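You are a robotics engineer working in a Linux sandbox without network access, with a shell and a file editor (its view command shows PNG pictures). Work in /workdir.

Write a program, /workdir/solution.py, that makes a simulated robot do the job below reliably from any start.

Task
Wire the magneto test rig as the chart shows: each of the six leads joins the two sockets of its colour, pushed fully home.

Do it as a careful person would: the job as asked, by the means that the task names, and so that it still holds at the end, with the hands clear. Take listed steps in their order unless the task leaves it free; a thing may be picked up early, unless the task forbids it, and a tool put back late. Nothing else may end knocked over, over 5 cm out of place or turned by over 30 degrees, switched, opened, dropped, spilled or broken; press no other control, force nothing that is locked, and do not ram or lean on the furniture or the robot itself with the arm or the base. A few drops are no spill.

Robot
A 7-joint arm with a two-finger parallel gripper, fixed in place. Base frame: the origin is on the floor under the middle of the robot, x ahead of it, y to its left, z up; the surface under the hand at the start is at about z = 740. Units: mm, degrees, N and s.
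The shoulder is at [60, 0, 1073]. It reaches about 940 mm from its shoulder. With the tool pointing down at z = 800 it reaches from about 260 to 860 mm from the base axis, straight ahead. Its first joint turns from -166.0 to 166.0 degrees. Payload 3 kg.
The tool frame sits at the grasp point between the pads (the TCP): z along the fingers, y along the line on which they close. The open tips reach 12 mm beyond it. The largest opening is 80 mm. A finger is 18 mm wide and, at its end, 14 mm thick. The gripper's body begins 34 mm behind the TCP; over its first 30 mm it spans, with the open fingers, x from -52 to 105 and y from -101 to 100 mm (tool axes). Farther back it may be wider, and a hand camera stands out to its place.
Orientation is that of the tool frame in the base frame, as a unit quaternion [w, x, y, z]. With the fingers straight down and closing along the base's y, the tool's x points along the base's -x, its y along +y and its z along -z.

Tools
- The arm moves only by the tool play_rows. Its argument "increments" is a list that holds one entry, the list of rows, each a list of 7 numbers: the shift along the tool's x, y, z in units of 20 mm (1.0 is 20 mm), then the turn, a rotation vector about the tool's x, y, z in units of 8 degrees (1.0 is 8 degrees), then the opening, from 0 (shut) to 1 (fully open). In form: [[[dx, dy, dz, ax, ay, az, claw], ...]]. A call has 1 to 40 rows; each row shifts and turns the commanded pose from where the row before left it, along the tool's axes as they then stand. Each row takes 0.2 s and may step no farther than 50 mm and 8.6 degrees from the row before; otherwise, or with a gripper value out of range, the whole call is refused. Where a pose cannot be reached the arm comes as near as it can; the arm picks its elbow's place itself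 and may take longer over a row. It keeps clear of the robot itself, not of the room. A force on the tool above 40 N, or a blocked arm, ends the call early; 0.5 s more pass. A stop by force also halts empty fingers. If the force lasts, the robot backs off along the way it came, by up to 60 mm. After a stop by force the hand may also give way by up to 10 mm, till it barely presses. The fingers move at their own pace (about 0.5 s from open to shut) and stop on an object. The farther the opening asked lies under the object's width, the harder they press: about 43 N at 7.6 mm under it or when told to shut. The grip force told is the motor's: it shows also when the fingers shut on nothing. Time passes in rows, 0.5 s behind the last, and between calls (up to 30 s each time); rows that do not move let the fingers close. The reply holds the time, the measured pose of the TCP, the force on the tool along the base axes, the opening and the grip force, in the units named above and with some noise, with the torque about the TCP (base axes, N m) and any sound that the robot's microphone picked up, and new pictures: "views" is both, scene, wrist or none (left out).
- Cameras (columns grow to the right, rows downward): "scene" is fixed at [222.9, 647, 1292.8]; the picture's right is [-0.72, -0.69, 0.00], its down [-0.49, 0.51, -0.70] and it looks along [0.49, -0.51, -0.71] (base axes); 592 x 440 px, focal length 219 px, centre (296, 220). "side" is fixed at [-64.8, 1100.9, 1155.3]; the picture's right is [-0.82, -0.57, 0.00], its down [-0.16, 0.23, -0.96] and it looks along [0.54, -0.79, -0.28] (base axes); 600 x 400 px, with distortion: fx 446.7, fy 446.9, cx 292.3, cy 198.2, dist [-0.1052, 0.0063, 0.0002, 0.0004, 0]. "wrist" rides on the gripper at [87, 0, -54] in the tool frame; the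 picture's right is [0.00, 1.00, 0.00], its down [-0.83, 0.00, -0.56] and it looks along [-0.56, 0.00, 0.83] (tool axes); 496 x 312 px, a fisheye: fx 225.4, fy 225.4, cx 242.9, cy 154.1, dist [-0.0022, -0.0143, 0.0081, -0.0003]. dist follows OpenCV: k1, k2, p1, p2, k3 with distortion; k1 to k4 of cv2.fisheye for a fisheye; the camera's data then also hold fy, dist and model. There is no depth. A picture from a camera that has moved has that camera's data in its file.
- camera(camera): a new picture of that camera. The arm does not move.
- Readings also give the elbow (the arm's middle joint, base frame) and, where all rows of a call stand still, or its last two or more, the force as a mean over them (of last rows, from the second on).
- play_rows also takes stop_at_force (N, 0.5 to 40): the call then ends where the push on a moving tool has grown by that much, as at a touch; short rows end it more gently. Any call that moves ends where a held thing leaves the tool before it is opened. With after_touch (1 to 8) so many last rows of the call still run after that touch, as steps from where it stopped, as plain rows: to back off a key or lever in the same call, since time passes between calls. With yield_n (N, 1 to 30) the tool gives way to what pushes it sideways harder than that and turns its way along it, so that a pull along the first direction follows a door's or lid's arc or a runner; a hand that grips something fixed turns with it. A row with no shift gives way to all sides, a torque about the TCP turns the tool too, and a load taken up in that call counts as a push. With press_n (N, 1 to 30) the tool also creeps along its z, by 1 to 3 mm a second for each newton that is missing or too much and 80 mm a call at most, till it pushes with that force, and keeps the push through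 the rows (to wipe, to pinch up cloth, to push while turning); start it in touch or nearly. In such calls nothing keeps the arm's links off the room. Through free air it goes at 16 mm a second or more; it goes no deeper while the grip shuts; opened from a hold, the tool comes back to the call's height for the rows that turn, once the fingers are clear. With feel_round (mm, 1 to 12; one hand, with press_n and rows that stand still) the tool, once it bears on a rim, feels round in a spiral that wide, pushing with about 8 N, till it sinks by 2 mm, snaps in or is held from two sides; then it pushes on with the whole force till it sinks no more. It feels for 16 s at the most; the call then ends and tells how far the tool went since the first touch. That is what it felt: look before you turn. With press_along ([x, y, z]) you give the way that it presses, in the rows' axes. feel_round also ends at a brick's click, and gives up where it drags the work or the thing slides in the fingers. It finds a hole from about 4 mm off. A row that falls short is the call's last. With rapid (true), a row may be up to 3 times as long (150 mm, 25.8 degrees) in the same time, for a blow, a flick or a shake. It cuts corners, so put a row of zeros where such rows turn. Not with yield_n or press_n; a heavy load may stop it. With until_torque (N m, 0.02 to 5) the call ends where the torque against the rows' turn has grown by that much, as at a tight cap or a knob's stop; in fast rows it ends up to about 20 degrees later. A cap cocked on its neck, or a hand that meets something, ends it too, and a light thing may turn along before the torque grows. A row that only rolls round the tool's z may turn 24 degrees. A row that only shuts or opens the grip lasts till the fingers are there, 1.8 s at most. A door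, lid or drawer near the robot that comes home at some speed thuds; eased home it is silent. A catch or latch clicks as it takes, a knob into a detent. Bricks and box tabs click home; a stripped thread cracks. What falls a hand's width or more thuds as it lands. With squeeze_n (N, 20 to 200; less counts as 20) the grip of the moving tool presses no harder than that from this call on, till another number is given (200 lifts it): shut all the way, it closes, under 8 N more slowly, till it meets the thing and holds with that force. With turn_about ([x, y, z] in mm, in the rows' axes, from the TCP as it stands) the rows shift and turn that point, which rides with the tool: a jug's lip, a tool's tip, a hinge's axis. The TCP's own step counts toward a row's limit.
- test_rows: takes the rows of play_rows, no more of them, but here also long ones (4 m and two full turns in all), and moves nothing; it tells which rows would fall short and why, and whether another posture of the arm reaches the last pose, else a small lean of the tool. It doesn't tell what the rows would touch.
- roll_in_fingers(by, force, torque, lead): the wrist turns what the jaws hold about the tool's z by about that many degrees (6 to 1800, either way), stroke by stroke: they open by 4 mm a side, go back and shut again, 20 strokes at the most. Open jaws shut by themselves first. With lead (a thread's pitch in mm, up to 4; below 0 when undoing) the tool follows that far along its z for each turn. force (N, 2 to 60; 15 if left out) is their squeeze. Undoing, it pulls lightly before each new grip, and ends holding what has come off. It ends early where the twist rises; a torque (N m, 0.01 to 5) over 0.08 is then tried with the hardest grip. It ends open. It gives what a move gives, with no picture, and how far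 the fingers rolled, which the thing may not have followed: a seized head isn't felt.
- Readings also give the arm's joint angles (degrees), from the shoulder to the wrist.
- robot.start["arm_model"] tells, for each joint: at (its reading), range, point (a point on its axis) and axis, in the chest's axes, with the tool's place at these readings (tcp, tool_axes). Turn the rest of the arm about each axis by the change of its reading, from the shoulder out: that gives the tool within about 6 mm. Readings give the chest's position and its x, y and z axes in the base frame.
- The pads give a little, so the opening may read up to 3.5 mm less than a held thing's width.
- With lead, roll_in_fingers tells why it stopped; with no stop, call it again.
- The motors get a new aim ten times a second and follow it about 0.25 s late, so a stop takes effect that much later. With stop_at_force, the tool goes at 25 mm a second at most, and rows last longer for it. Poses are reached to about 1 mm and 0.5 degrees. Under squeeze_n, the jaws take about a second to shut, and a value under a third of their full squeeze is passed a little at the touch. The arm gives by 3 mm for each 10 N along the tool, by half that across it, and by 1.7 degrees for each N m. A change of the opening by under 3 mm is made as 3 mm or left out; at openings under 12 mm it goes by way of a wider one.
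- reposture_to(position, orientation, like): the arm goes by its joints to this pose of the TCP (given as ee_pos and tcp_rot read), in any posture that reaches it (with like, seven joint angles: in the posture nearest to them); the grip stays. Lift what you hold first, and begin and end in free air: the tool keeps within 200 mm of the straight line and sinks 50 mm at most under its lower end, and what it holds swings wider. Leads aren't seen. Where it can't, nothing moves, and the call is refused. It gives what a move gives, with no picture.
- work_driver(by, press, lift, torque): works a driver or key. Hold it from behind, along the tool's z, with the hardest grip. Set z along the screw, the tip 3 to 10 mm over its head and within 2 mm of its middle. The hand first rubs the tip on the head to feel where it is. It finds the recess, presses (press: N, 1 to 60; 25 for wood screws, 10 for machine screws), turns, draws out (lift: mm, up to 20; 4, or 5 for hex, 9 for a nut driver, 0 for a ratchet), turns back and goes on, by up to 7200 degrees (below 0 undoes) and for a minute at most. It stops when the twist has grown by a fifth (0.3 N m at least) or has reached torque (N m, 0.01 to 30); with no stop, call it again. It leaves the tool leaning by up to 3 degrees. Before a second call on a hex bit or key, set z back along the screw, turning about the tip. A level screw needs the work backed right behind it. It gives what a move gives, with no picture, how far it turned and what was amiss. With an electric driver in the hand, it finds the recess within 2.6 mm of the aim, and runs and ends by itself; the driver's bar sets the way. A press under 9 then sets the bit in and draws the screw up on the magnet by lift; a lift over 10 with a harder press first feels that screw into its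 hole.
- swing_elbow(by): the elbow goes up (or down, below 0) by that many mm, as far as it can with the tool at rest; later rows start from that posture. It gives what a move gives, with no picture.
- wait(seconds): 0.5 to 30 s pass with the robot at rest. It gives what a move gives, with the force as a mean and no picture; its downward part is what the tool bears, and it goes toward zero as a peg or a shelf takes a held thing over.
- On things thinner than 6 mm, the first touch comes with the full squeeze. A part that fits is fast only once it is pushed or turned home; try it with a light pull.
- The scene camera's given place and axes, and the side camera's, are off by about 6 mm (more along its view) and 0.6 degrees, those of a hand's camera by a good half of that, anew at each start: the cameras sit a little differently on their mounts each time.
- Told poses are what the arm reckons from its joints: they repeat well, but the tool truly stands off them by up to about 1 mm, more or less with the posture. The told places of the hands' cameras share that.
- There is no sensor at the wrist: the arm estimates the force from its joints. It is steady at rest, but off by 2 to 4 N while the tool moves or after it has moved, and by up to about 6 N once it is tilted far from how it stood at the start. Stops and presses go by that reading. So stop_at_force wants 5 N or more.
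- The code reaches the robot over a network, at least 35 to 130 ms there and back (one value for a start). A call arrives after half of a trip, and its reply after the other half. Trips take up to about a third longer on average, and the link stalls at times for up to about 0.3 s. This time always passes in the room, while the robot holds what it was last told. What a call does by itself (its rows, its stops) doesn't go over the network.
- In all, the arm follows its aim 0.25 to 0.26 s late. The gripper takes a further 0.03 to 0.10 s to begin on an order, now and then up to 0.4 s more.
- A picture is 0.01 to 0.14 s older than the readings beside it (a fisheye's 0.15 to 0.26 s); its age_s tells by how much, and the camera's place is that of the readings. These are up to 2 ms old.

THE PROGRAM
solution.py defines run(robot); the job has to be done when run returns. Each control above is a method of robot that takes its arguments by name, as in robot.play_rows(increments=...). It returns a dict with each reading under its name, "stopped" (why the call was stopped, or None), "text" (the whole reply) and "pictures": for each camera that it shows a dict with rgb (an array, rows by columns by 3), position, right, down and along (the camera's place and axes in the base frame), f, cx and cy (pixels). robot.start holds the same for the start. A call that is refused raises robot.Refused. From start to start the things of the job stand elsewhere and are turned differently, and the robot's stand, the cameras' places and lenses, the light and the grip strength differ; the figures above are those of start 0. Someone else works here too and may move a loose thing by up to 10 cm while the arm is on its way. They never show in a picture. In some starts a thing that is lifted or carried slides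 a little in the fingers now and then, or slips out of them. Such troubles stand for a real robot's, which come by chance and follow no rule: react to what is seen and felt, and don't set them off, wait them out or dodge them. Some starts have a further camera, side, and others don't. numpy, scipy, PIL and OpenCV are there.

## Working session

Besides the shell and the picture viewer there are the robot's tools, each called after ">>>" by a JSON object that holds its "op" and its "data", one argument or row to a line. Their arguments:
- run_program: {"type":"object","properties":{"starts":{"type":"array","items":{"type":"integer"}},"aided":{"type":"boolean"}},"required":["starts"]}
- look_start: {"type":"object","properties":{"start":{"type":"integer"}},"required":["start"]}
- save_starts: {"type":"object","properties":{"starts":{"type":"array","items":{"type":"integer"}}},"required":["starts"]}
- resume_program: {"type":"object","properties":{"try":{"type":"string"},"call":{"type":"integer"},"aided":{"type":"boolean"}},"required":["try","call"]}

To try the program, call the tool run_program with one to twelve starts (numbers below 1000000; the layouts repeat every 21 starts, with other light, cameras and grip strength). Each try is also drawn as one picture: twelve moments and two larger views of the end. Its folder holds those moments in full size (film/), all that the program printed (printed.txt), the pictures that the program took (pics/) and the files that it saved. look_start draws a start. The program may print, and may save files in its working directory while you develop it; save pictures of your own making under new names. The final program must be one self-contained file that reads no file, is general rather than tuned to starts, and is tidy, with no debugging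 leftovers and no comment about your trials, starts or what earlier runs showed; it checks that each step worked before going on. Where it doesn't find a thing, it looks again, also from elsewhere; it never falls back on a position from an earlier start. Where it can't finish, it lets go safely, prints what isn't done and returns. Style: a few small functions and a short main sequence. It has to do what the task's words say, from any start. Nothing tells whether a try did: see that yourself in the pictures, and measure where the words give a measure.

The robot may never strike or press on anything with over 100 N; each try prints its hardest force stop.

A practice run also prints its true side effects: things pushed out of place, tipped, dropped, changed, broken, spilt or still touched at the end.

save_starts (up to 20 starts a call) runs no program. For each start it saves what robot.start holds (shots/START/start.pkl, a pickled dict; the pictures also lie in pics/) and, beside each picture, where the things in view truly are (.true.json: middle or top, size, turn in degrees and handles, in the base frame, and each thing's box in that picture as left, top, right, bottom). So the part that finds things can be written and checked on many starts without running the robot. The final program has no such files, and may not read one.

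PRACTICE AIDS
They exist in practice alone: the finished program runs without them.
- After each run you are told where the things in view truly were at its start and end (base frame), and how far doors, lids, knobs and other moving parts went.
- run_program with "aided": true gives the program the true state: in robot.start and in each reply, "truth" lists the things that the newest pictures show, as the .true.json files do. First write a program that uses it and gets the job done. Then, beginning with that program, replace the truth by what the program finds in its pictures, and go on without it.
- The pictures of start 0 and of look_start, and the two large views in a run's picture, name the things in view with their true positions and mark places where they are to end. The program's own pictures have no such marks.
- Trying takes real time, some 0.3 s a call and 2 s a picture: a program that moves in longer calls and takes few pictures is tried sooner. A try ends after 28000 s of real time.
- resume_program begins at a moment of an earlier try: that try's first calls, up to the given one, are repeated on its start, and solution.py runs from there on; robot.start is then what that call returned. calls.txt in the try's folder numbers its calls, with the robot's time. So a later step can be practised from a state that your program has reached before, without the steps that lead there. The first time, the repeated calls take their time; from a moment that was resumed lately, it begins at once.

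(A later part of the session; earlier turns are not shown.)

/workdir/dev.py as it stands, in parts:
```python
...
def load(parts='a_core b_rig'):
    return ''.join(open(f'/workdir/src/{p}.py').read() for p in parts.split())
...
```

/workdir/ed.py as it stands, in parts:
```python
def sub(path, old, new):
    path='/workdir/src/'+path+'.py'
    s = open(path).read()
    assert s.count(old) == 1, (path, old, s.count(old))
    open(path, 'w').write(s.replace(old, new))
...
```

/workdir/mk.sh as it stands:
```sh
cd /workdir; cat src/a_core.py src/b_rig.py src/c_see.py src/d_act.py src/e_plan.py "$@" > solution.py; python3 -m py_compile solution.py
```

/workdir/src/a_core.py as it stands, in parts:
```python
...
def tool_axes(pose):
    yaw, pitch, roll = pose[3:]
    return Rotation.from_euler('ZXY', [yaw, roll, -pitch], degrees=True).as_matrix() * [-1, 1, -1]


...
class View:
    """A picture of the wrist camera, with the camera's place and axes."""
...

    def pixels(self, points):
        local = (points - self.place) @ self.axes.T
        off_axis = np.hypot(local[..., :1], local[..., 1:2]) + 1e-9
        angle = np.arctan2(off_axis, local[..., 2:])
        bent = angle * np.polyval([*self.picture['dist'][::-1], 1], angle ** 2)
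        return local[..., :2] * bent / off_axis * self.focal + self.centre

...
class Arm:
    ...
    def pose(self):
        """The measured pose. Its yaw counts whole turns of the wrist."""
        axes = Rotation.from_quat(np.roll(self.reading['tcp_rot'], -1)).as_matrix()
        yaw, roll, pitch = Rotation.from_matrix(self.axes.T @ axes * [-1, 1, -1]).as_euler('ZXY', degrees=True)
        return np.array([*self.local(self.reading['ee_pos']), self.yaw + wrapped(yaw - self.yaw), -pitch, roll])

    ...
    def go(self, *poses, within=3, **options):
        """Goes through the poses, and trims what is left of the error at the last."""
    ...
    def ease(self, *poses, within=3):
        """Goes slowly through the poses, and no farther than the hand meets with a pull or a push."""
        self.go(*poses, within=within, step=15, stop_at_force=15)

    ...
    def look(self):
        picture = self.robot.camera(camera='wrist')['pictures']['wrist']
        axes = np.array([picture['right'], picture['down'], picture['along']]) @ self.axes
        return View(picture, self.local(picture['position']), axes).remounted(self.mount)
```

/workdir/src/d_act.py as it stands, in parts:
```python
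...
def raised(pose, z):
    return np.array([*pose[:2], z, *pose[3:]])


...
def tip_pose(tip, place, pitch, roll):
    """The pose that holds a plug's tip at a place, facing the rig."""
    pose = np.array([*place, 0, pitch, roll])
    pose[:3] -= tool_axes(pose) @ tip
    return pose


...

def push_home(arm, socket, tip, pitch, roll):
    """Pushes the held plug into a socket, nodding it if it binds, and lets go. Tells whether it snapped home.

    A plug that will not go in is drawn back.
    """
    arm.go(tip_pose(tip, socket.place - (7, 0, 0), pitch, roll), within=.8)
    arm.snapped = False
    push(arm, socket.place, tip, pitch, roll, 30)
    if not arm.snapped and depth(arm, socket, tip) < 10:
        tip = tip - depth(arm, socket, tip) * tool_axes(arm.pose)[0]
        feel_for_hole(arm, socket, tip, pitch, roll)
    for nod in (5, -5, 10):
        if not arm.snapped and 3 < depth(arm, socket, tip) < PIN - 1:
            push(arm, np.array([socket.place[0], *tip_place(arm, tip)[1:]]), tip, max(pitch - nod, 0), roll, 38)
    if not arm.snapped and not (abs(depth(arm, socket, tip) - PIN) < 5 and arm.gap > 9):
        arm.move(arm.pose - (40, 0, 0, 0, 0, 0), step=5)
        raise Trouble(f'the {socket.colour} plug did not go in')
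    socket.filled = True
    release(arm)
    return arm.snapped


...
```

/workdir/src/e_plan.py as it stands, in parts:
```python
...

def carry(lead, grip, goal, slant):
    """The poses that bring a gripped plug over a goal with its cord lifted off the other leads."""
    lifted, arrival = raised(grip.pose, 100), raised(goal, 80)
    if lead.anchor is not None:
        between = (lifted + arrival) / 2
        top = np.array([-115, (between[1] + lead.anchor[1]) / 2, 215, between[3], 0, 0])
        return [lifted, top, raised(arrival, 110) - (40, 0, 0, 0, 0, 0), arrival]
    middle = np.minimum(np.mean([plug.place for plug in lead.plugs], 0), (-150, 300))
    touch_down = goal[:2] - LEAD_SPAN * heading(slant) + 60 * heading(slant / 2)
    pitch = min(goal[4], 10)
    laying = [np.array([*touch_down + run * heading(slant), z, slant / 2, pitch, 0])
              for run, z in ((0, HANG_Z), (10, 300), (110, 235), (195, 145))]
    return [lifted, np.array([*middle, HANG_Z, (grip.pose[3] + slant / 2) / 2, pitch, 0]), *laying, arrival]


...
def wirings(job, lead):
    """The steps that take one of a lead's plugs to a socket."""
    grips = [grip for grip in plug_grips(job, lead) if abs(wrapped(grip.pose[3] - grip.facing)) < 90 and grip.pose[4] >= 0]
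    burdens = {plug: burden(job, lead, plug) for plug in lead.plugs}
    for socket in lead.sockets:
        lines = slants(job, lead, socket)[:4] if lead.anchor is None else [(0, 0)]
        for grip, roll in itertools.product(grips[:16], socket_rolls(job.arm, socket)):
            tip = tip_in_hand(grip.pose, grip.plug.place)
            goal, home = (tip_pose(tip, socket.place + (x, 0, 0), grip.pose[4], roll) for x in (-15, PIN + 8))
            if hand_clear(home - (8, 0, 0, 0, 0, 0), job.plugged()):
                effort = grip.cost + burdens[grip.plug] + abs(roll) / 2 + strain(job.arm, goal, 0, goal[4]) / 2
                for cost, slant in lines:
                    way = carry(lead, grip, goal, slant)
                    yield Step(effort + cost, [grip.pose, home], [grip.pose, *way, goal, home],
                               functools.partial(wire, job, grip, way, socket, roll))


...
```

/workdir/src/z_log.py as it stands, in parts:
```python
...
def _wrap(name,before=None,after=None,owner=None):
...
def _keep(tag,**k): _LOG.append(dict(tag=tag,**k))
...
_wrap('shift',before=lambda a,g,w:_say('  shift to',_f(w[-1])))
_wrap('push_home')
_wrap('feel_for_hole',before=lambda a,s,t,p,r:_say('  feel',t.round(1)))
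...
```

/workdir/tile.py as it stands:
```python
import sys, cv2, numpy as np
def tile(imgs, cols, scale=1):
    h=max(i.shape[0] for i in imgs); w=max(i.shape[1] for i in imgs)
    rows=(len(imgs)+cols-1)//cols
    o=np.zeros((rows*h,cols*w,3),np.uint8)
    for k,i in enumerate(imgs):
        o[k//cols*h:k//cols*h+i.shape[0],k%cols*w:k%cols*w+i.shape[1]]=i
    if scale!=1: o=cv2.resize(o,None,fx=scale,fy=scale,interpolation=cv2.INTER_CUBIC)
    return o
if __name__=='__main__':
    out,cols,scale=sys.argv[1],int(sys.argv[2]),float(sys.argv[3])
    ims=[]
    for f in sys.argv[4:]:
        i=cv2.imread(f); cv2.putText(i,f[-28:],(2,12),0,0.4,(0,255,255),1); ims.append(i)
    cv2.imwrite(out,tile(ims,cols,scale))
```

```bash
cd /workdir && awk '$2>505 && $2<590' runs/027_start40/calls.txt | tr '\n' ';'; echo; ls runs/027_start40/pics | wc -l; python3 - <<'E'
import pickle
L=pickle.load(open('runs/027_start40/log.pkl','rb'))
print([(i,l['tag'],l.get('colour')) for i,l in enumerate(L) if l['tag'] in('held','caught')])
for l in L:
    if l['tag']=='held': print(l)
E
cat dev.py hand0.py | head -80
```

```text
330 507.0 s reposture_to;331 509.4 s test_rows;332 509.6 s test_rows;333 509.7 s test_rows;334 514.3 s play_rows;335 515.1 s play_rows;336 515.3 s camera;337 518.8 s play_rows;338 521.1 s play_rows;339 522.5 s play_rows;340 534.6 s play_rows;341 540.3 s play_rows;342 544.9 s play_rows;343 547.4 s play_rows;344 548.6 s play_rows;345 551.2 s play_rows;346 552.6 s play_rows;347 553.9 s play_rows;348 562.3 s play_rows;349 564.7 s play_rows;350 567.1 s play_rows;351 569.9 s play_rows;352 573.0 s play_rows;353 577.7 s play_rows;354 581.1 s play_rows;355 582.6 s play_rows;356 584.2 s play_rows;357 586.1 s play_rows;358 586.2 s test_rows;359 589.2 s play_rows;360 589.4 s camera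;361 589.5 s test_rows;
270
[(4, 'held', 'white'), (8, 'held', 'white'), (12, 'held', 'yellow'), (16, 'held', 'yellow'), (20, 'caught', 'orange'), (21, 'held', 'orange'), (25, 'held', 'orange'), (29, 'held', 'green'), (32, 'held', 'blue'), (36, 'held', 'blue'), (40, 'held', 'red'), (44, 'held', 'red'), (48, 'held', 'green'), (52, 'held', 'green')]
{'tag': 'held', 'colour': 'white', 'tip': array([-31.93268971,  -0.        ,  16.45661005]), 'gap': 11.3}
{'tag': 'held', 'colour': 'white', 'tip': array([-32.22756247,  -0.        ,  14.77309582]), 'gap': 11.1}
{'tag': 'held', 'colour': 'yellow', 'tip': array([-31.25709091,   0.        ,  14.68440656]), 'gap': 11.1}
{'tag': 'held', 'colour': 'yellow', 'tip': array([-31.50909358,   0.        ,  15.1980822 ]), 'gap': 11.1}
{'tag': 'held', 'colour': 'orange', 'tip': array([-31.3054035 ,   0.        ,  17.65041025]), 'gap': 11.1}
{'tag': 'held', 'colour': 'orange', 'tip': array([-30.58155341,   0.        ,  15.81218509]), 'gap': 11.1}
{'tag': 'held', 'colour': 'green', 'tip': array([-31.30463194,   0.        ,  16.99642917]), 'gap': 11.1}
{'tag': 'held', 'colour': 'blue', 'tip': array([-30.38634968,  -0.        ,  15.26856448]), 'gap': 11.1}
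{'tag': 'held', 'colour': 'blue', 'tip': array([-31.38219719,   0.        ,  15.41221457]), 'gap': 11.1}
{'tag': 'held', 'colour': 'red', 'tip': array([-31.05213472,   0.        ,  14.99583681]), 'gap': 11.1}
{'tag': 'held', 'colour': 'red', 'tip': array([-30.53638684,  -0.        ,  14.79053418]), 'gap': 11.1}
{'tag': 'held', 'colour': 'green', 'tip': array([-29.49566234,  -0.        ,  22.58701237]), 'gap': 11.1}
{'tag': 'held', 'colour': 'green', 'tip': array([-31.62456802,   0.        ,  15.94906136]), 'gap': 11.1}
import pickle,sys,json,glob,os
from tile import tile
def load(parts='a_core b_rig'):
    return ''.join(open(f'/workdir/src/{p}.py').read() for p in parts.split())
def picfile(f):
    import cv2,numpy as np
    d=json.load(open(f[:-4]+'.json')); d['rgb']=cv2.imread(f)[...,::-1].copy(); return d
def draw(c,plugs=(),cords=(),scale=1.5,text=''):
    import cv2,numpy as np
    im=cv2.resize((c.ratio*110).clip(0,255).astype(np.uint8)[::-1,::-1,::-1],None,fx=scale,fy=scale)
    H,W=c.ratio.shape[:2]
    px=lambda p:(int((W-.5-(p[1]-c.corner[1]))*scale),int((H-.5-(p[0]-c.corner[0]))*scale))
    for k in cords:
        for p in k[::3]: cv2.circle(im,px(p),1,(255,255,0),-1)
    for p in plugs:
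        h=np.array([np.cos(np.radians(p.yaw)),np.sin(np.radians(p.yaw))])
        cv2.line(im,px(p.place),px(p.place+30*h),(255,0,255)); cv2.circle(im,px(p.place),2,(0,0,0),-1)
        cv2.putText(im,f'{p.score:.2f}',px(p.place+(10,10)),0,.4,(255,255,0))
    cv2.putText(im,text,(4,14),0,.5,(0,255,255))
    return im
import cv2,numpy as np,pickle
from tile import tile
L=pickle.load(open('runs/007_start0/log.pkl','rb'))
def pj(cam,P):
    A=np.array([cam['right'],cam['down'],cam['along']]);q=(P-cam['position'])@A.T;x=q[...,:2]/q[...,2:];r2=(x**2).sum(-1,keepdims=True);x=x*(1+cam['dist'][0]*r2+cam['dist'][1]*r2**2)
    return (x*(cam['f'],cam['fy'])+(cam['cx'],cam['cy'])).astype(np.float32)
ims=[]
for l in L[:3]:
    v=l['R'].T@(l['p']-l['pic']['position']); print(v)
    ax=0 if abs(v[1])>abs(v[0]) else 1
    A,Z=np.meshgrid(np.arange(-120,120,.4),np.arange(-170,30,.4))
    P=np.zeros(A.shape+(3,));P[...,ax]=A;P[...,2]=Z
    uv=pj(l['pic'],P@l['R'].T+l['p']); im=cv2.remap(l['pic']['rgb'],uv[...,0],uv[...,1],cv2.INTER_CUBIC)[...,::-1].copy()
    im=cv2.convertScaleAbs(im,alpha=1.4)
    for x in range(-100,120,20):
        for z in range(-160,30,20): cv2.circle(im,(int((x+120)/.4),int((z+170)/.4)),2 if x and z else 3,(0,255,255) if x and z else (0,0,255),-1)
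    ims.append(im)
cv2.imwrite('v/a.png',tile(ims,3))
cv2.imwrite('v/b.png',tile([l['pic']['rgb'][...,::-1] for l in L[3:]],4))
```

```bash
cd /workdir && cat > solution.py <<'E'
import pickle
def run(robot):
    out=[]
    for c in ('wrist','scene'):
        r=robot.camera(camera=c); out.append(r)
    print(r['ee_pos'],r['tcp_rot'],r['finger_gap'])
    pickle.dump(out,open('o.pkl','wb'))
E
```

```text
(no output)
```

>>> {"op": "resume_program", "data": {
  "try": "027_start40",
  "call": 343
}}

```text
start 40: the program crashed; ended at 548 s after 2 calls; force stops 0; side effects: rig green lead a is still touched; picture: runs/028_start40/film.png
truly, at the start (base frame, mm): orange lead middle [582.0, 326.0, 742.0]; orange plug middle [544.0, 487.0, 746.0], turned 36.0 degrees; orange plug middle [620.0, 165.0, 746.0], turned 48.0 degrees; blue lead middle [620.0, 481.0, 742.0]; blue plug middle [617.0, 646.0, 746.0], turned 164.0 degrees; blue plug middle [623.0, 316.0, 746.0], turned 166.0 degrees; red lead middle [423.0, 428.0, 742.0]; red plug middle [449.0, 591.0, 746.0], turned 9.0 degrees; red plug middle [398.0, 265.0, 746.0], turned 16.0 degrees; yellow lead middle [535.0, 118.0, 742.0]; yellow plug middle [532.0, 283.0, 746.0], turned 167.0 degrees; yellow plug middle [539.0, -47.0, 746.0], turned 168.0 degrees; green lead middle [599.0, 106.0, 742.0]; green plug middle [576.0, 270.0, 746.0], turned 39.0 degrees; green plug middle [622.0, -57.0, 746.0], turned 34.0 degrees; white lead middle [580.0, -52.0, 742.0]
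truly, at the end (base frame, mm): orange lead middle [592.0, 488.0, 764.0]; orange plug middle [666.0, 565.0, 785.0], turned -71.0 degrees; orange plug middle [666.0, 472.0, 785.0], turned 17.0 degrees; blue lead middle [534.0, 484.0, 742.0]; blue plug middle [609.0, 623.0, 746.0], turned -55.0 degrees; blue plug middle [542.0, 328.0, 746.0], turned 171.0 degrees; red lead middle [423.0, 428.0, 742.0]; red plug middle [449.0, 591.0, 746.0], turned 9.0 degrees; red plug middle [398.0, 265.0, 746.0], turned 16.0 degrees; yellow lead middle [588.0, 113.0, 767.0]; yellow plug middle [666.0, 20.0, 785.0], turned 52.0 degrees; yellow plug middle [666.0, 194.0, 785.0], turned -164.0 degrees; green lead middle [530.0, 51.0, 761.0]; green plug middle [634.0, 141.0, 809.0], turned 1.0 degrees; green plug middle [485.0, -101.0, 746.0], turned 163.0 degrees; white lead middle [580.0, -68.0, 763.0]
Traceback (most recent call last):
  File "solution.py", line 6, in run
    print(r['ee_pos'],r['tcp_rot'],r['finger_gap'])
          ~^^^^^^^^^^
KeyError: 'ee_pos'
```

```bash
cd /workdir && ls -t runs/028_start40/pics | head -5; ls runs/028_start40/pics | tail -4; python3 - <<'E'
import cv2,glob
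f=sorted(glob.glob('runs/028_start40/pics/*wrist.png'))[-1]
im=cv2.imread(f); print(f)
a=cv2.resize(im,None,fx=2,fy=2,interpolation=cv2.INTER_CUBIC)
b=cv2.resize(im[156:312,190:300],None,fx=4,fy=4,interpolation=cv2.INTER_CUBIC)
import numpy as np
cv2.imwrite('v/a.png',np.hstack([a,b]))
E
```

```text
386_wrist.json
386_wrist.png
387_scene.json
387_scene.png
386_wrist.json
386_wrist.png
387_scene.json
387_scene.png
runs/028_start40/pics/386_wrist.png
```

View /workdir/v/a.png

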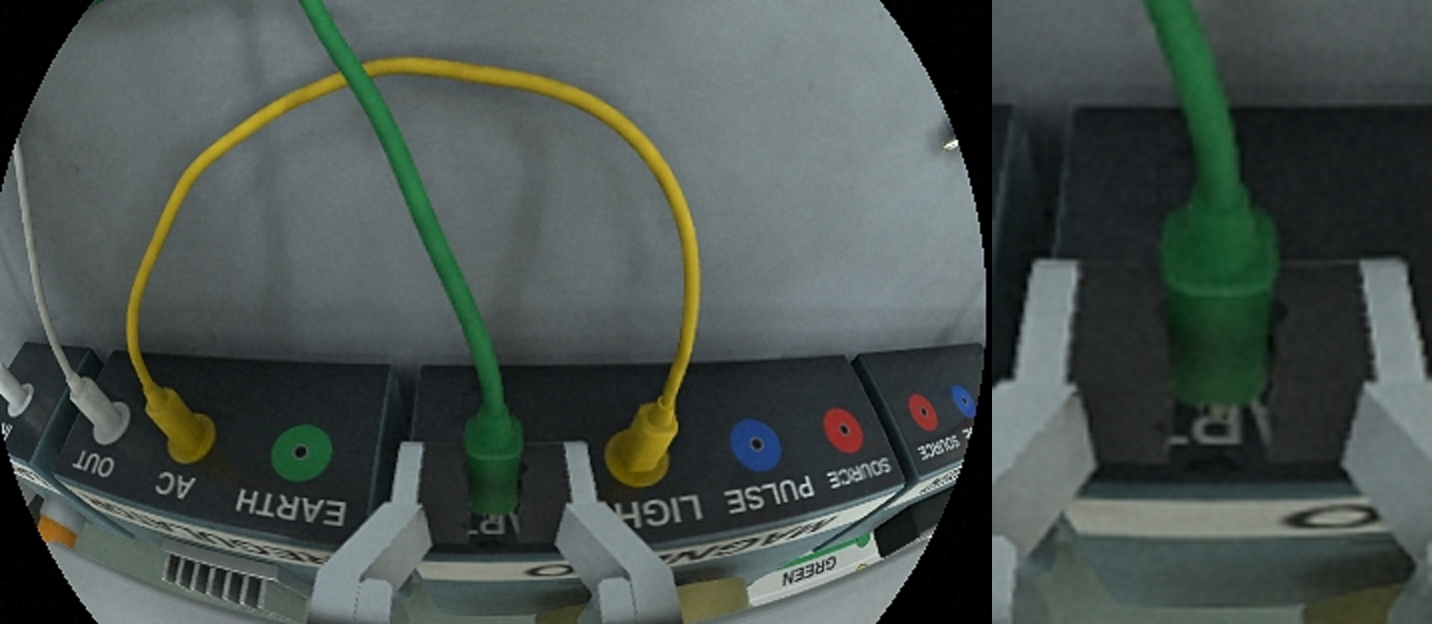

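```bash
cd /workdir && cat > solution.py <<'E'
def run(robot):
    robot.camera(camera='wrist')
    r=robot.start
    print(r['ee_pos'],r['tcp_rot'],r['finger_gap'])
E
```

```text
(no output)
```

>>> {"op": "resume_program", "data": {
  "try": "027_start40",
  "call": 339
}}

```text
start 40: the program ran to its end; ended at 523 s after 1 calls; force stops 0; side effects: rig green lead a is still touched; picture: runs/029_start40/film.png
truly, at the start (base frame, mm): orange lead middle [582.0, 326.0, 742.0]; orange plug middle [544.0, 487.0, 746.0], turned 36.0 degrees; orange plug middle [620.0, 165.0, 746.0], turned 48.0 degrees; blue lead middle [620.0, 481.0, 742.0]; blue plug middle [617.0, 646.0, 746.0], turned 164.0 degrees; blue plug middle [623.0, 316.0, 746.0], turned 166.0 degrees; red lead middle [423.0, 428.0, 742.0]; red plug middle [449.0, 591.0, 746.0], turned 9.0 degrees; red plug middle [398.0, 265.0, 746.0], turned 16.0 degrees; yellow lead middle [535.0, 118.0, 742.0]; yellow plug middle [532.0, 283.0, 746.0], turned 167.0 degrees; yellow plug middle [539.0, -47.0, 746.0], turned 168.0 degrees; green lead middle [599.0, 106.0, 742.0]; green plug middle [576.0, 270.0, 746.0], turned 39.0 degrees; green plug middle [622.0, -57.0, 746.0], turned 34.0 degrees; white lead middle [580.0, -52.0, 742.0]
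truly, at the end (base frame, mm): orange lead middle [592.0, 488.0, 764.0]; orange plug middle [666.0, 565.0, 785.0], turned -71.0 degrees; orange plug middle [666.0, 472.0, 785.0], turned 17.0 degrees; blue lead middle [534.0, 484.0, 742.0]; blue plug middle [609.0, 623.0, 746.0], turned -55.0 degrees; blue plug middle [542.0, 328.0, 746.0], turned 171.0 degrees; red lead middle [423.0, 428.0, 742.0]; red plug middle [449.0, 591.0, 746.0], turned 9.0 degrees; red plug middle [398.0, 265.0, 746.0], turned 16.0 degrees; yellow lead middle [588.0, 113.0, 766.0]; yellow plug middle [666.0, 20.0, 785.0], turned 43.0 degrees; yellow plug middle [666.0, 194.0, 785.0], turned -172.0 degrees; green lead middle [596.0, 106.0, 743.0]; green plug middle [564.0, 269.0, 746.0], turned 12.0 degrees; green plug middle [622.0, -57.0, 746.0], turned 97.0 degrees; white lead middle [580.0, -68.0, 763.0]
[564.4, 260.1, 757.4] [-0.09, 0.767, -0.635, -0.039] 11.1
```

```bash
cd /workdir && cp sol_027.py solution.py && python3 - <<'E'
import cv2,glob,numpy as np
ims=[]
for r in ('029_start40','028_start40'):
    f=sorted(glob.glob(f'runs/{r}/pics/*wrist.png'))[-1]
    im=cv2.imread(f)
    ims.append(cv2.convertScaleAbs(cv2.resize(im[176:296,190:300],None,fx=6,fy=6,interpolation=cv2.INTER_CUBIC),alpha=1.5))
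cv2.imwrite('v/a.png',np.hstack(ims))
E
```

```text
(no output)
```

View /workdir/v/a.png

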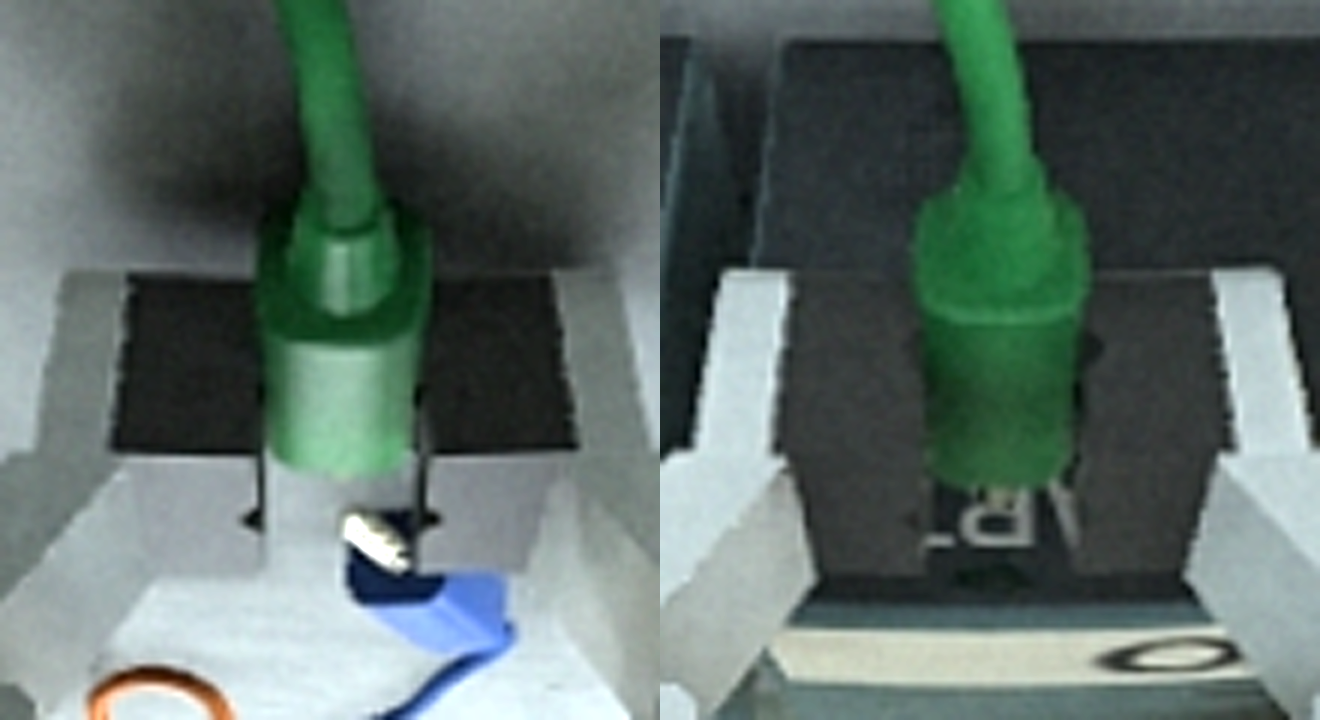

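```bash
cd /workdir && cat ed.py && cp -r src src_v3 && for r in 027_start45 027_start42 027_start46 027_start44; do echo == $r; grep -n -B3 -A7 'feel\|  | stop' runs/$r/trace.txt | cut -c1-150 | grep -v '^--' | head -40; done
```

```text
def sub(path, old, new):
    path='/workdir/src/'+path+'.py'
    s = open(path).read()
    assert s.count(old) == 1, (path, old, s.count(old))
    open(path, 'w').write(s.replace(old, new))
def between(path, a, b, new):
    path='/workdir/src/'+path+'.py'
    s = open(path).read()
    i = s.index(a); j = s.index(b, i+1) if b else len(s)
    open(path, 'w').write(s[:i] + new + s[j:])
== 027_start45
21-    end 200: 25.75S5 t=347 n=11 r(-194,446,76)(-269,133,-104) o(-48,267,60)(-167,-27,-92) y(-215,-334,-80)(-259,-15,100) g(-167,-371,-80)(-224,-54,
22-  wire orange 345 roll 0.0 slant 62
23-  pick orange [-167 -20 16 -92 20 0] clr 1.5 off 0 cost 16
24:     [-23 346 57 -0 20 -0]  | stop gap 11.0 F [2 -0 -0]
25-     [-19 346 58 0 14 -0] snap | stop gap 11.0 F [-2 -2 -0]
26-    end 345: 24.0S6 t=419 n=11 r(-195,446,76)(-269,133,-104) o(-189,126,-96) y(-215,-334,-80)(-259,-16,100) g(-167,-371,-80)(-224,-55,100)
27-  wire orange 253 roll 0.0
28-  pick orange [-189 131 15 264 10 0] clr 1.5 off 0 cost 12
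29-     [-18 252 54 -0 10 0] snap | stop gap 11.0 F [-4 -0 0]
30-    end 253: 26.0S7 t=485 n=11 r(-195,446,76)(-269,133,-104) y(-215,-334,-84)(-259,-16,100) g(-167,-371,-80)(-223,-55,100)
31-  wire green -148 roll 0.0 slant -62
38-    end -78: 24.0S9 t=611 n=11 r(-195,446,76)(-269,133,-104) y(-215,-334,-84)(-259,-16,100)
39-  wire yellow -200 roll 0.0 slant -62
40-  pick yellow [-258 -21 15 100 10 0] clr 1.5 off 0 cost 0
41:     [-27 -200 52 0 9 -0]  | stop gap 11.0 F [-4 0 -3]
42:  feel [-25.5   0.   14.1]
43:     [-27 -200 52 -0 10 -0]  | stopped in row 3: it sank and bears agai gap 11.0 F [-2 -0 -3]
44-     [-29 -200 51 0 11 0]  | LIMIT at 43 N gap 11.0 F [-4 -1 -0]
45-  !! go the hand was stopped on its way [-32 -200 47 0 10 0] at [-29 -200 51 0 11 0] q [-37 30 36 137 -68 18 60]
46:     [-31 -200 51 0 10 -0]  | stop gap 11.0 F [-6 1 -4]
47:     [-31 -200 50 0 11 -0]  | stop gap 11.0 F [-5 -0 -2]
48-S10 t=693 n=10 r(-195,446,76)(-269,133,-104) y(-30,-209,-24)(-197,38,96)
49-  wire red 78 roll 0.0 slant -62
50-  pick red [-197 439 16 76 20 0] clr 1.5 off 0 cost 2
51:     [-35 79 54 0 20 -1]  | stop gap 11.0 F [-2 2 -2]
52:  feel [-29.3   0.   21.1]
53:     [-24 78 54 -1 15 -1]  | stopped in row 3: it sank and bears agai gap 11.0 F [-1 0 -2]
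54-     [-18 78 54 0 14 -0] snap | LIMIT at 43 N gap 11.0 F [-4 -1 1]
55-    end 78: 25.5S11 t=770 n=11 r(-205,299,108) y(-30,-209,-24)(-197,38,96)
56-  wire red 148 roll 0.0
57-  pick red [-204 295 15 108 10 0] clr 1.5 off 0 cost 0
58-     [-18 148 54 -0 10 -0] snap | stop gap 11.0 F [-7 -1 1]
59-    end 148: 25.5S12 t=828 n=11 y(-32,-208,-24)(-197,38,96)
60-  wire yellow -26 roll 0.0 slant 62
== 027_start42
8-    end 26: 25.25S2 t=168 n=11 r(-211,259,80)(-278,-54,-104) o(-48,388,52)(-152,95,-84) y(-189,-452,-84)(-228,-134,96) g(-153,-273,-76)(-197,43,88) 
9-  wire blue 200 roll 0.0
10-  pick blue [-142 270 15 88 10 0] clr 1.5 off 0 cost 2
11:     [-162 272 99 87 10 -0]  | stop gap 11.0 F [2 -2 -2]
12-    caught
13-  !! pick another lead came up with the blue one
14-S3 t=223 n=10 r(-211,259,76)(-278,-54,-104) o(-47,368,40)(-168,96,-88) y(-189,-453,-84)(-228,-134,96) g(-153,-273,-76)(-196,43,88) b(-142,274,88) w
15-  wire blue 200 roll 0.0
16-  pick blue [-142 269 18 88 10 0] clr 4.5 off 0 cost 35
17-     [-19 200 56 0 10 -0] snap | stop gap 11.0 F [-3 -2 2]
18-    end 200: 25.75S4 t=288 n=11 r(-211,259,76)(-278,-54,-104) o(-47,367,40)(-168,96,-88) y(-189,-453,-84)(-228,-134,96) g(-153,-272,-76)(-197,43,88
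42-    end -200: 24.5S10 t=712 n=11 r(-211,259,76)(-278,-54,-104) w(-114,17,-92)(-238,57,-104)
43-  wire white -345 roll -0.0 slant -58
44-  pick white [-236 61 15 243 10 0] clr 1.5 off 0 cost 8
45:     [-26 -345 54 0 9 0]  | stop gap 11.0 F [-4 0 1]
46:  feel [-24.    0.   14.5]
47:     [-28 -345 55 -0 10 -0]  | stopped in row 3: it sank and bears agai gap 11.0 F [-2 -0 1]
48-     [-18 -345 52 -0 1 -0] snap | stopped in row 3: it sank and bears agai gap 11.0 F [-1 0 -1]
49-    end -345: 25.0S11 t=809 n=11 r(-210,258,92)(-282,-52,-100) w(-194,-132,104)
50-  wire white -252 roll 0.0
51-  pick white [-193 -137 15 104 10 0] clr 1.5 off 0 cost 0
52-     [-18 -252 54 -0 10 -0] snap | stop gap 11.0 F [-5 0 1]
53-    end -252: 25.75S12 t=870 n=11 r(-209,258,92)(-282,-52,-100)
54-  wire red 78 roll 0.0 slant -62
== 027_start46
22-    end -252: 25.5S6 t=400 n=11 r(-201,447,80)(-263,132,-100) o(-58,371,64)(-166,72,-92) g(-169,-311,-76)(-249,-2,104) b(-102,394,80)(-179,82,-96)
23-  wire blue 200 roll 0.0 slant 66
24-  pick blue [-105 388 16 67 20 0] clr 1.5 off 0 cost 12
25:     [-33 201 55 -0 19 -0]  | stop gap 11.2 F [-1 1 1]
26:  feel [-27.9  -0.   21.4]
27:     [-27 200 52 -0 17 -0]  | stopped in row 3: it sank and bears agai gap 11.2 F [0 0 0]
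28-     [-11 200 53 0 14 -0] snap | LIMIT at 40 N gap 11.2 F [0 0 2]
29-    end 200: 24.75S7 t=479 n=11 r(-200,449,80)(-263,132,-100) o(-56,373,64)(-166,73,-92) g(-169,-311,-76)(-249,-2,104) b(-177,-28,-100)
30-  wire blue 26 roll 0.0
31-  pick blue [-176 -23 15 -100 10 0] clr 1.5 off 0 cost 16
32-     [-16 25 54 0 10 -0] snap | stop gap 11.2 F [-2 -1 1]
33-    end 26: 24.75S8 t=541 n=11 r(-202,447,80)(-263,132,-100) o(-59,371,64)(-166,72,-92) g(-169,-311,-76)(-249,-2,104)
34-  wire green -78 roll 0.0 slant 58
== 027_start44
18-    end -345: 25.25S5 t=380 n=11 r(-247,140,-92)(-242,460,88) o(-168,116,-96)(-47,408,60) g(-192,-58,76)(-268,-369,-104) b(-55,352,48)(-173,70,-80)
19-  wire white -252 roll 0.0
20-  pick white [-215 -132 18 96 10 0] clr 4.5 off 0 cost 17
21:     [-22 -252 56 0 10 -0]  | stop gap 11.1 F [2 1 -3]
22-     [-10 -252 56 -0 4 0] snap | None gap 11.1 F [-23 1 -3]
23-    end -252: 25.75S6 t=449 n=11 r(-246,139,-92)(-242,460,88) o(-168,116,-96)(-47,407,60) g(-191,-57,76)(-267,-369,-104) b(-55,352,48)(-173,70,-80)
24-  wire blue 26 roll 0.0 slant -62
25-  pick blue [-174 75 15 -80 10 0] clr 1.5 off 0 cost 12
26-     [-16 26 54 0 10 -0] snap | stop gap 11.1 F [-4 0 -0]
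27-    end 26: 25.25S7 t=518 n=11 r(-247,139,-92)(-242,461,88) o(-160,108,-100)(-43,402,52) g(-192,-58,76)(-268,-369,-104) b(-187,259,104)
28-  wire blue 200 roll 0.0
```

```bash
cd /workdir && python3 - <<'E'
from ed import *
sub('d_act','''def push_home(arm, socket, tip, pitch, roll):''','''def stand_off(socket, z):
    """A pose before a socket from which the held plug is seen against the rig."""
    return np.array([-95, socket.place[1], z, 0, 10, 0])


def look_at_held(arm, socket):
    """Two views of the held plug: its rear shows against the rig's dark face in one, its front in the other."""
    views = []
    for z in (95, 52):
        arm.ease(stand_off(socket, z))
        views.append(arm.look().in_hand(arm.pose))
    return views


def push_home(arm, socket, tip, pitch, roll):''')
sub('d_act','''    arm.go(tip_pose(tip, socket.place - (7, 0, 0), pitch, roll), within=.8)
    arm.snapped = False
''','''    look_at_held(arm, socket)
    arm.go(tip_pose(tip, socket.place - (7, 0, 0), pitch, roll), within=.8)
    arm.snapped = False
''')
sub('a_core','''    def pixels(self, points):''','''    def in_hand(self, pose):
        """The same picture in the axes of a tool at the pose."""
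        return View(self.picture, (self.place - pose[:3]) @ tool_axes(pose), self.axes @ tool_axes(pose))

    def pixels(self, points):''')
sub('e_plan','''def carry(lead, grip, goal, slant):
    """The poses that bring a gripped plug over a goal with its cord lifted off the other leads."""
    lifted, arrival = raised(grip.pose, 100), raised(goal, 80)
''','''def carry(lead, grip, socket, goal, slant):
    """The poses that bring a gripped plug before a socket with its cord lifted off the other leads."""
    lifted, arrival = raised(grip.pose, 100), stand_off(socket, 95)
''')
sub('e_plan',"return [lifted, top, raised(arrival, 110) - (40, 0, 0, 0, 0, 0), arrival]","return [lifted, top, arrival]")
sub('e_plan',"way = carry(lead, grip, goal, slant)","way = carry(lead, grip, socket, goal, slant)")
sub('e_plan',"[grip.pose, *way, goal, home]","[grip.pose, *way, stand_off(socket, 52), goal, home]")
sub('z_log',"_wrap('push_home')","""_wrap('push_home',before=lambda a,s,t,p,r:_keep('push',colour=s.colour,socket=s.place,tip=t,pitch=p,roll=r))
_wrap('look_at_held',after=lambda r,a,s:_keep('inhand',colour=s.colour,views=[(v.picture,v.place,v.axes) for v in r]))
_wrap('push',after=lambda r,a,*k:_keep('pushed',pose=a.pose,snapped=a.snapped))""")
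E
sh mk.sh src/z_log.py && cp solution.py sol_030.py
```

```text
(no output)
```

>>> {"op": "run_program", "data": {
  "starts": [40,45,42,46,47,48,50,51]
}}

```text
start 40: the program ran to its end; ended at 953 s after 640 calls; force stops 0; side effects: none; picture: runs/030_start40/film.png
truly, at the start (base frame, mm): orange lead middle [582.0, 326.0, 742.0]; orange plug middle [544.0, 487.0, 746.0], turned 36.0 degrees; orange plug middle [620.0, 165.0, 746.0], turned 48.0 degrees; blue lead middle [620.0, 481.0, 742.0]; blue plug middle [617.0, 646.0, 746.0], turned 164.0 degrees; blue plug middle [623.0, 316.0, 746.0], turned 166.0 degrees; red lead middle [423.0, 428.0, 742.0]; red plug middle [449.0, 591.0, 746.0], turned 9.0 degrees; red plug middle [398.0, 265.0, 746.0], turned 16.0 degrees; yellow lead middle [535.0, 118.0, 742.0]; yellow plug middle [532.0, 283.0, 746.0], turned 167.0 degrees; yellow plug middle [539.0, -47.0, 746.0], turned 168.0 degrees; green lead middle [599.0, 106.0, 742.0]; green plug middle [576.0, 270.0, 746.0], turned 39.0 degrees; green plug middle [622.0, -57.0, 746.0], turned 34.0 degrees; white lead middle [580.0, -52.0, 742.0]
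truly, at the end (base frame, mm): orange lead middle [607.0, 484.0, 762.0]; orange plug middle [666.0, 565.0, 785.0], turned 67.0 degrees; orange plug middle [666.0, 472.0, 785.0], turned -96.0 degrees; blue lead middle [589.0, 340.0, 766.0]; blue plug middle [666.0, 420.0, 785.0], turned -56.0 degrees; blue plug middle [666.0, 246.0, 785.0], turned 178.0 degrees; red lead middle [579.0, 339.0, 764.0]; red plug middle [666.0, 298.0, 785.0], turned 26.0 degrees; red plug middle [666.0, 368.0, 785.0], turned -16.0 degrees; yellow lead middle [587.0, 112.0, 770.0]; yellow plug middle [666.0, 20.0, 785.0], turned 14.0 degrees; yellow plug middle [666.0, 194.0, 785.0], turned 162.0 degrees; green lead middle [578.0, 112.0, 763.0]; green plug middle [666.0, 142.0, 785.0], turned -44.0 degrees; green plug middle [666.0, 72.0, 785.0], turned -159.0 degrees; white lead middle [580.0, -69.0, 763.0]
All six leads are wired.

start 45: the program ran to its end; ended at 932 s after 643 calls; force stops 4, the hardest at 46 N; side effects: none; picture: runs/030_start45/film.png
truly, at the start (base frame, mm): orange lead middle [518.0, 402.0, 742.0]; orange plug middle [538.0, 565.0, 746.0], turned 16.0 degrees; orange plug middle [499.0, 238.0, 746.0], turned 28.0 degrees; blue lead middle [450.0, 475.0, 742.0]; blue plug middle [485.0, 636.0, 746.0], turned 150.0 degrees; blue plug middle [415.0, 314.0, 746.0], turned 152.0 degrees; red lead middle [344.0, 558.0, 742.0]; red plug middle [382.0, 718.0, 746.0], turned 5.0 degrees; red plug middle [306.0, 397.0, 746.0], turned 12.0 degrees; yellow lead middle [339.0, 94.0, 742.0]; yellow plug middle [316.0, 257.0, 746.0], turned 173.0 degrees; yellow plug middle [361.0, -69.0, 746.0], turned 174.0 degrees; green lead middle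 [380.0, 57.0, 742.0]; green plug middle [352.0, 219.0, 746.0], turned 41.0 degrees; green plug middle [409.0, -106.0, 746.0], turned 36.0 degrees; white lead middle [513.0, -33.0, 742.0]
truly, at the end (base frame, mm): orange lead middle [506.0, 535.0, 759.0]; orange plug middle [566.0, 522.0, 785.0], turned 5.0 degrees; orange plug middle [566.0, 615.0, 785.0], turned 99.0 degrees; blue lead middle [490.0, 389.0, 763.0]; blue plug middle [566.0, 296.0, 785.0], turned -67.0 degrees; blue plug middle [566.0, 470.0, 785.0], turned -4.0 degrees; red lead middle [479.0, 389.0, 763.0]; red plug middle [566.0, 348.0, 785.0], turned -7.0 degrees; red plug middle [566.0, 418.0, 785.0], turned 67.0 degrees; yellow lead middle [488.0, 163.0, 769.0]; yellow plug middle [566.0, 70.0, 785.0], turned 77.0 degrees; yellow plug middle [566.0, 244.0, 785.0], turned 67.0 degrees; green lead middle [479.0, 163.0, 763.0]; green plug middle [566.0, 192.0, 785.0], turned -22.0 degrees; green plug middle [566.0, 122.0, 785.0], turned 134.0 degrees; white lead middle [480.0, -19.0, 763.0]
All six leads are wired.

start 42: the program ran to its end; ended at 1081 s after 703 calls; force stops 4, the hardest at 46 N; side effects: none; picture: runs/030_start42/film.png
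truly, at the start (base frame, mm): orange lead middle [533.0, 577.0, 742.0]; orange plug middle [541.0, 742.0, 746.0], turned 20.0 degrees; orange plug middle [524.0, 412.0, 746.0], turned 32.0 degrees; blue lead middle [457.0, 466.0, 742.0]; blue plug middle [411.0, 625.0, 746.0], turned 179.0 degrees; blue plug middle [503.0, 308.0, 746.0], turned -179.0 degrees; red lead middle [331.0, 422.0, 742.0]; red plug middle [366.0, 583.0, 746.0], turned 6.0 degrees; red plug middle [296.0, 261.0, 746.0], turned 13.0 degrees; yellow lead middle [366.0, 28.0, 742.0]; yellow plug middle [346.0, 192.0, 746.0], turned 172.0 degrees; yellow plug middle [386.0, -136.0, 746.0], turned 173.0 degrees; green lead middle [391.0, 205.0, 744.0]; green plug middle [379.0, 369.0, 746.0], turned -166.0 degrees; green plug middle [422.0, 44.0, 746.0], turned -76.0 degrees; white lead middle [416.0, 122.0, 744.0]
truly, at the end (base frame, mm): orange lead middle [506.0, 584.0, 760.0]; orange plug middle [566.0, 572.0, 785.0], turned -117.0 degrees; orange plug middle [566.0, 665.0, 785.0], turned -100.0 degrees; blue lead middle [489.0, 439.0, 766.0]; blue plug middle [566.0, 346.0, 785.0], turned 78.0 degrees; blue plug middle [566.0, 520.0, 785.0], turned 34.0 degrees; red lead middle [479.0, 439.0, 764.0]; red plug middle [566.0, 398.0, 785.0], turned 66.0 degrees; red plug middle [566.0, 468.0, 785.0], turned 52.0 degrees; yellow lead middle [486.0, 211.0, 772.0]; yellow plug middle [566.0, 120.0, 785.0], turned -10.0 degrees; yellow plug middle [566.0, 294.0, 785.0], turned 44.0 degrees; green lead middle [478.0, 210.0, 763.0]; green plug middle [566.0, 242.0, 785.0], turned -68.0 degrees; green plug middle [566.0, 172.0, 785.0], turned 1.0 degrees; white lead middle [479.0, 24.0,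 767.0]
Trying again: the white plug did not go in.
All six leads are wired.

start 46: the program ran to its end; ended at 984 s after 669 calls; force stops 0; side effects: none; picture: runs/030_start46/film.png
truly, at the start (base frame, mm): orange lead middle [561.0, 504.0, 742.0]; orange plug middle [574.0, 668.0, 746.0], turned 18.0 degrees; orange plug middle [548.0, 339.0, 746.0], turned 30.0 degrees; blue lead middle [508.0, 505.0, 742.0]; blue plug middle [523.0, 669.0, 746.0], turned 157.0 degrees; blue plug middle [492.0, 340.0, 746.0], turned 159.0 degrees; red lead middle [393.0, 559.0, 742.0]; red plug middle [425.0, 720.0, 746.0], turned 7.0 degrees; red plug middle [361.0, 397.0, 746.0], turned 14.0 degrees; yellow lead middle [503.0, -32.0, 742.0]; yellow plug middle [548.0, 127.0, 746.0], turned 149.0 degrees; yellow plug middle [457.0, -190.0, 746.0], turned 150.0 degrees; green lead middle [416.0, 113.0, 742.0]; green plug middle [375.0, 273.0, 746.0], turned 46.0 degrees; green plug middle [457.0, -47.0, 746.0], turned 40.0 degrees; white lead middle [569.0, 99.0, 742.0]
truly, at the end (base frame, mm): orange lead middle [557.0, 534.0, 759.0]; orange plug middle [616.0, 522.0, 785.0], turned -77.0 degrees; orange plug middle [616.0, 615.0, 785.0], turned 171.0 degrees; blue lead middle [539.0, 389.0, 764.0]; blue plug middle [615.0, 296.0, 785.0], turned 76.0 degrees; blue plug middle [616.0, 470.0, 785.0], turned -136.0 degrees; red lead middle [529.0, 389.0, 763.0]; red plug middle [616.0, 348.0, 785.0], turned -10.0 degrees; red plug middle [616.0, 418.0, 785.0], turned 172.0 degrees; yellow lead middle [539.0, 163.0, 765.0]; yellow plug middle [616.0, 70.0, 785.0], turned 82.0 degrees; yellow plug middle [616.0, 244.0, 785.0], turned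 -154.0 degrees; green lead middle [529.0, 162.0, 763.0]; green plug middle [616.0, 122.0, 785.0], turned 68.0 degrees; green plug middle [616.0, 192.0, 785.0], turned 174.0 degrees; white lead middle [530.0, -21.0, 763.0]
All six leads are wired.

start 47: the program ran to its end; ended at 957 s after 649 calls; force stops 0; side effects: none; picture: runs/030_start47/film.png
truly, at the start (base frame, mm): orange lead middle [740.0, 17.0, 742.0]; orange plug middle [835.0, 151.0, 746.0], turned -78.0 degrees; orange plug middle [649.0, -121.0, 746.0], turned -68.0 degrees; blue lead middle [752.0, 36.0, 744.0]; blue plug middle [596.0, -15.0, 746.0], turned 111.0 degrees; red lead middle [615.0, 65.0, 742.0]; red plug middle [709.0, 201.0, 746.0], turned -17.0 degrees; red plug middle [521.0, -71.0, 746.0], turned -9.0 degrees; yellow lead middle [338.0, -369.0, 744.0]; yellow plug middle [429.0, -232.0, 746.0], turned -69.0 degrees; yellow plug middle [251.0, -510.0, 746.0], turned -122.0 degrees; green lead middle [357.0, -396.0, 742.0]; green plug middle [471.0, -280.0, 746.0], turned 141.0 degrees; green plug middle [218.0, -479.0, 746.0], turned -96.0 degrees; white lead middle [492.0, -292.0, 742.0]; white plug middle [582.0, -153.0, 746.0], turned 60.0 degrees
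truly, at the end (base frame, mm): orange lead middle [808.0, 18.0, 760.0]; orange plug middle [906.0, 35.0, 785.0], turned -81.0 degrees; orange plug middle [840.0, -31.0, 785.0], turned 161.0 degrees; blue lead middle [691.0, -71.0, 765.0]; blue plug middle [803.0, -68.0, 785.0], turned -85.0 degrees; blue plug middle [680.0, -191.0, 785.0], turned 111.0 degrees; red lead middle [684.0, -63.0, 764.0]; red plug middle [717.0, -154.0, 785.0], turned -66.0 degrees; red plug middle [766.0, -105.0, 785.0], turned 102.0 degrees; yellow lead middle [533.0, -230.0, 764.0]; yellow plug middle [520.0, -351.0, 785.0], turned -20.0 degrees; yellow plug middle [643.0, -228.0, 785.0], turned 71.0 degrees; green lead middle [526.0, -221.0, 763.0]; green plug middle [607.0, -264.0, 785.0], turned -21.0 degrees; green plug middle [556.0, -313.0, 785.0], turned 116.0 degrees; white lead middle [396.0, -353.0, 763.0]
All six leads are wired.

start 48: the program ran to its end; ended at 935 s after 629 calls; force stops 0; side effects: none; picture: runs/030_start48/film.png
truly, at the start (base frame, mm): orange lead middle [554.0, 457.0, 742.0]; orange plug middle [568.0, 621.0, 746.0], turned 18.0 degrees; orange plug middle [540.0, 292.0, 746.0], turned 30.0 degrees; blue lead middle [458.0, 492.0, 742.0]; blue plug middle [454.0, 657.0, 746.0], turned 164.0 degrees; blue plug middle [462.0, 327.0, 746.0], turned 125.0 degrees; red lead middle [463.0, 404.0, 744.0]; red plug middle [479.0, 569.0, 746.0], turned 95.0 degrees; red plug middle [468.0, 239.0, 746.0], turned 121.0 degrees; yellow lead middle [350.0, -19.0, 742.0]; yellow plug middle [350.0, 146.0, 746.0], turned 166.0 degrees; yellow plug middle [351.0, -184.0, 746.0], turned 167.0 degrees; green lead middle [411.0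, 89.0, 742.0]; green plug middle [363.0, 247.0, 746.0], turned 48.0 degrees; green plug middle [459.0, -69.0, 746.0], turned 43.0 degrees; white lead middle [584.0, -73.0, 742.0]
truly, at the end (base frame, mm): orange lead middle [554.0, 485.0, 762.0]; orange plug middle [616.0, 472.0, 785.0], turned 111.0 degrees; orange plug middle [616.0, 565.0, 785.0], turned -94.0 degrees; blue lead middle [538.0, 339.0, 765.0]; blue plug middle [616.0, 246.0, 785.0], turned -20.0 degrees; blue plug middle [616.0, 420.0, 785.0], turned 163.0 degrees; red lead middle [527.0, 335.0, 764.0]; red plug middle [616.0, 298.0, 785.0], turned -72.0 degrees; red plug middle [616.0, 368.0, 785.0], turned 107.0 degrees; yellow lead middle [537.0, 114.0, 769.0]; yellow plug middle [616.0, 20.0, 785.0], turned 8.0 degrees; yellow plug middle [616.0, 194.0, 785.0], turned 109.0 degrees; green lead middle [528.0, 112.0, 763.0]; green plug middle [616.0, 142.0, 785.0], turned -56.0 degrees; green plug middle [616.0, 72.0, 785.0], turned 81.0 degrees; white lead middle [530.0, -68.0, 763.0]
All six leads are wired.

start 50: the program ran to its end; ended at 886 s after 590 calls; force stops 0; side effects: none; picture: runs/030_start50/film.png
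truly, at the start (base frame, mm): orange lead middle [425.0, 537.0, 742.0]; orange plug middle [408.0, 701.0, 746.0], turned 29.0 degrees; orange plug middle [443.0, 373.0, 746.0], turned 41.0 degrees; blue lead middle [346.0, 485.0, 744.0]; blue plug middle [368.0, 646.0, 746.0], turned -127.0 degrees; blue plug middle [345.0, 319.0, 746.0], turned -8.0 degrees; red lead middle [341.0, 547.0, 742.0]; red plug middle [291.0, 704.0, 746.0], turned 16.0 degrees; red plug middle [389.0, 390.0, 746.0], turned 24.0 degrees; yellow lead middle [318.0, -54.0, 744.0]; yellow plug middle [377.0, 100.0, 746.0], turned -111.0 degrees; yellow plug middle [259.0, -208.0, 746.0], turned 147.0 degrees; green lead middle [418.0, 66.0, 742.0]; green plug middle [375.0, 225.0, 746.0], turned 73.0 degrees; green plug middle [461.0, -93.0, 746.0], turned 50.0 degrees; white lead middle [338.0, 83.0, 742.0]
truly, at the end (base frame, mm): orange lead middle [458.0, 534.0, 760.0]; orange plug middle [516.0, 615.0, 785.0], turned -83.0 degrees; orange plug middle [516.0, 522.0, 785.0], turned 60.0 degrees; blue lead middle [439.0, 389.0, 765.0]; blue plug middle [516.0, 296.0, 785.0], turned -82.0 degrees; blue plug middle [516.0, 470.0, 785.0], turned 126.0 degrees; red lead middle [429.0, 389.0, 764.0]; red plug middle [516.0, 348.0, 785.0], turned -12.0 degrees; red plug middle [516.0, 418.0, 785.0], turned 43.0 degrees; yellow lead middle [438.0, 162.0, 769.0]; yellow plug middle [516.0, 70.0, 785.0], turned 2.0 degrees; yellow plug middle [516.0, 244.0, 785.0], turned 76.0 degrees; green lead middle [430.0, 163.0, 763.0]; green plug middle [516.0, 122.0, 785.0], turned 21.0 degrees; green plug middle [516.0, 192.0, 785.0], turned 60.0 degrees; white lead middle [430.0, -19.0, 764.0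]
All six leads are wired.

start 51: the program ran to its end; ended at 904 s after 614 calls; force stops 0; side effects: none; picture: runs/030_start51/film.png
truly, at the start (base frame, mm): orange lead middle [522.0, 545.0, 742.0]; orange plug middle [499.0, 708.0, 746.0], turned 31.0 degrees; orange plug middle [546.0, 382.0, 746.0], turned 43.0 degrees; blue lead middle [409.0, 500.0, 742.0]; blue plug middle [396.0, 664.0, 746.0], turned 167.0 degrees; blue plug middle [422.0, 335.0, 746.0], turned 169.0 degrees; red lead middle [323.0, 447.0, 742.0]; red plug middle [310.0, 611.0, 746.0], turned 23.0 degrees; red plug middle [337.0, 282.0, 746.0], turned 30.0 degrees; yellow lead middle [428.0, -50.0, 742.0]; yellow plug middle [478.0, 107.0, 746.0], turned 77.0 degrees; yellow plug middle [382.0, -209.0, 746.0], turned 76.0 degrees; green lead middle [425.0, 62.0, 744.0]; green plug middle [416.0, 227.0, 746.0], turned 172.0 degrees; green plug middle [439.0, -102.0, 746.0], turned -82.0 degrees; white lead middle [487.0, 21.0, 742.0]
truly, at the end (base frame, mm): orange lead middle [504.0, 535.0, 763.0]; orange plug middle [566.0, 615.0, 785.0], turned -68.0 degrees; orange plug middle [566.0, 522.0, 785.0], turned -15.0 degrees; blue lead middle [489.0, 389.0, 765.0]; blue plug middle [566.0, 296.0, 785.0], turned -53.0 degrees; blue plug middle [566.0, 470.0, 785.0], turned 74.0 degrees; red lead middle [479.0, 390.0, 763.0]; red plug middle [566.0, 348.0, 785.0], turned -60.0 degrees; red plug middle [566.0, 418.0, 785.0], turned 142.0 degrees; yellow lead middle [487.0, 164.0, 770.0]; yellow plug middle [566.0, 70.0, 785.0], turned 97.0 degrees; yellow plug middle [566.0, 244.0, 785.0], turned 133.0 degrees; green lead middle [479.0, 162.0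, 763.0]; green plug middle [566.0, 122.0, 785.0], turned -35.0 degrees; green plug middle [566.0, 192.0, 785.0], turned 145.0 degrees; white lead middle [480.0, -18.0, 763.0]
All six leads are wired.
```

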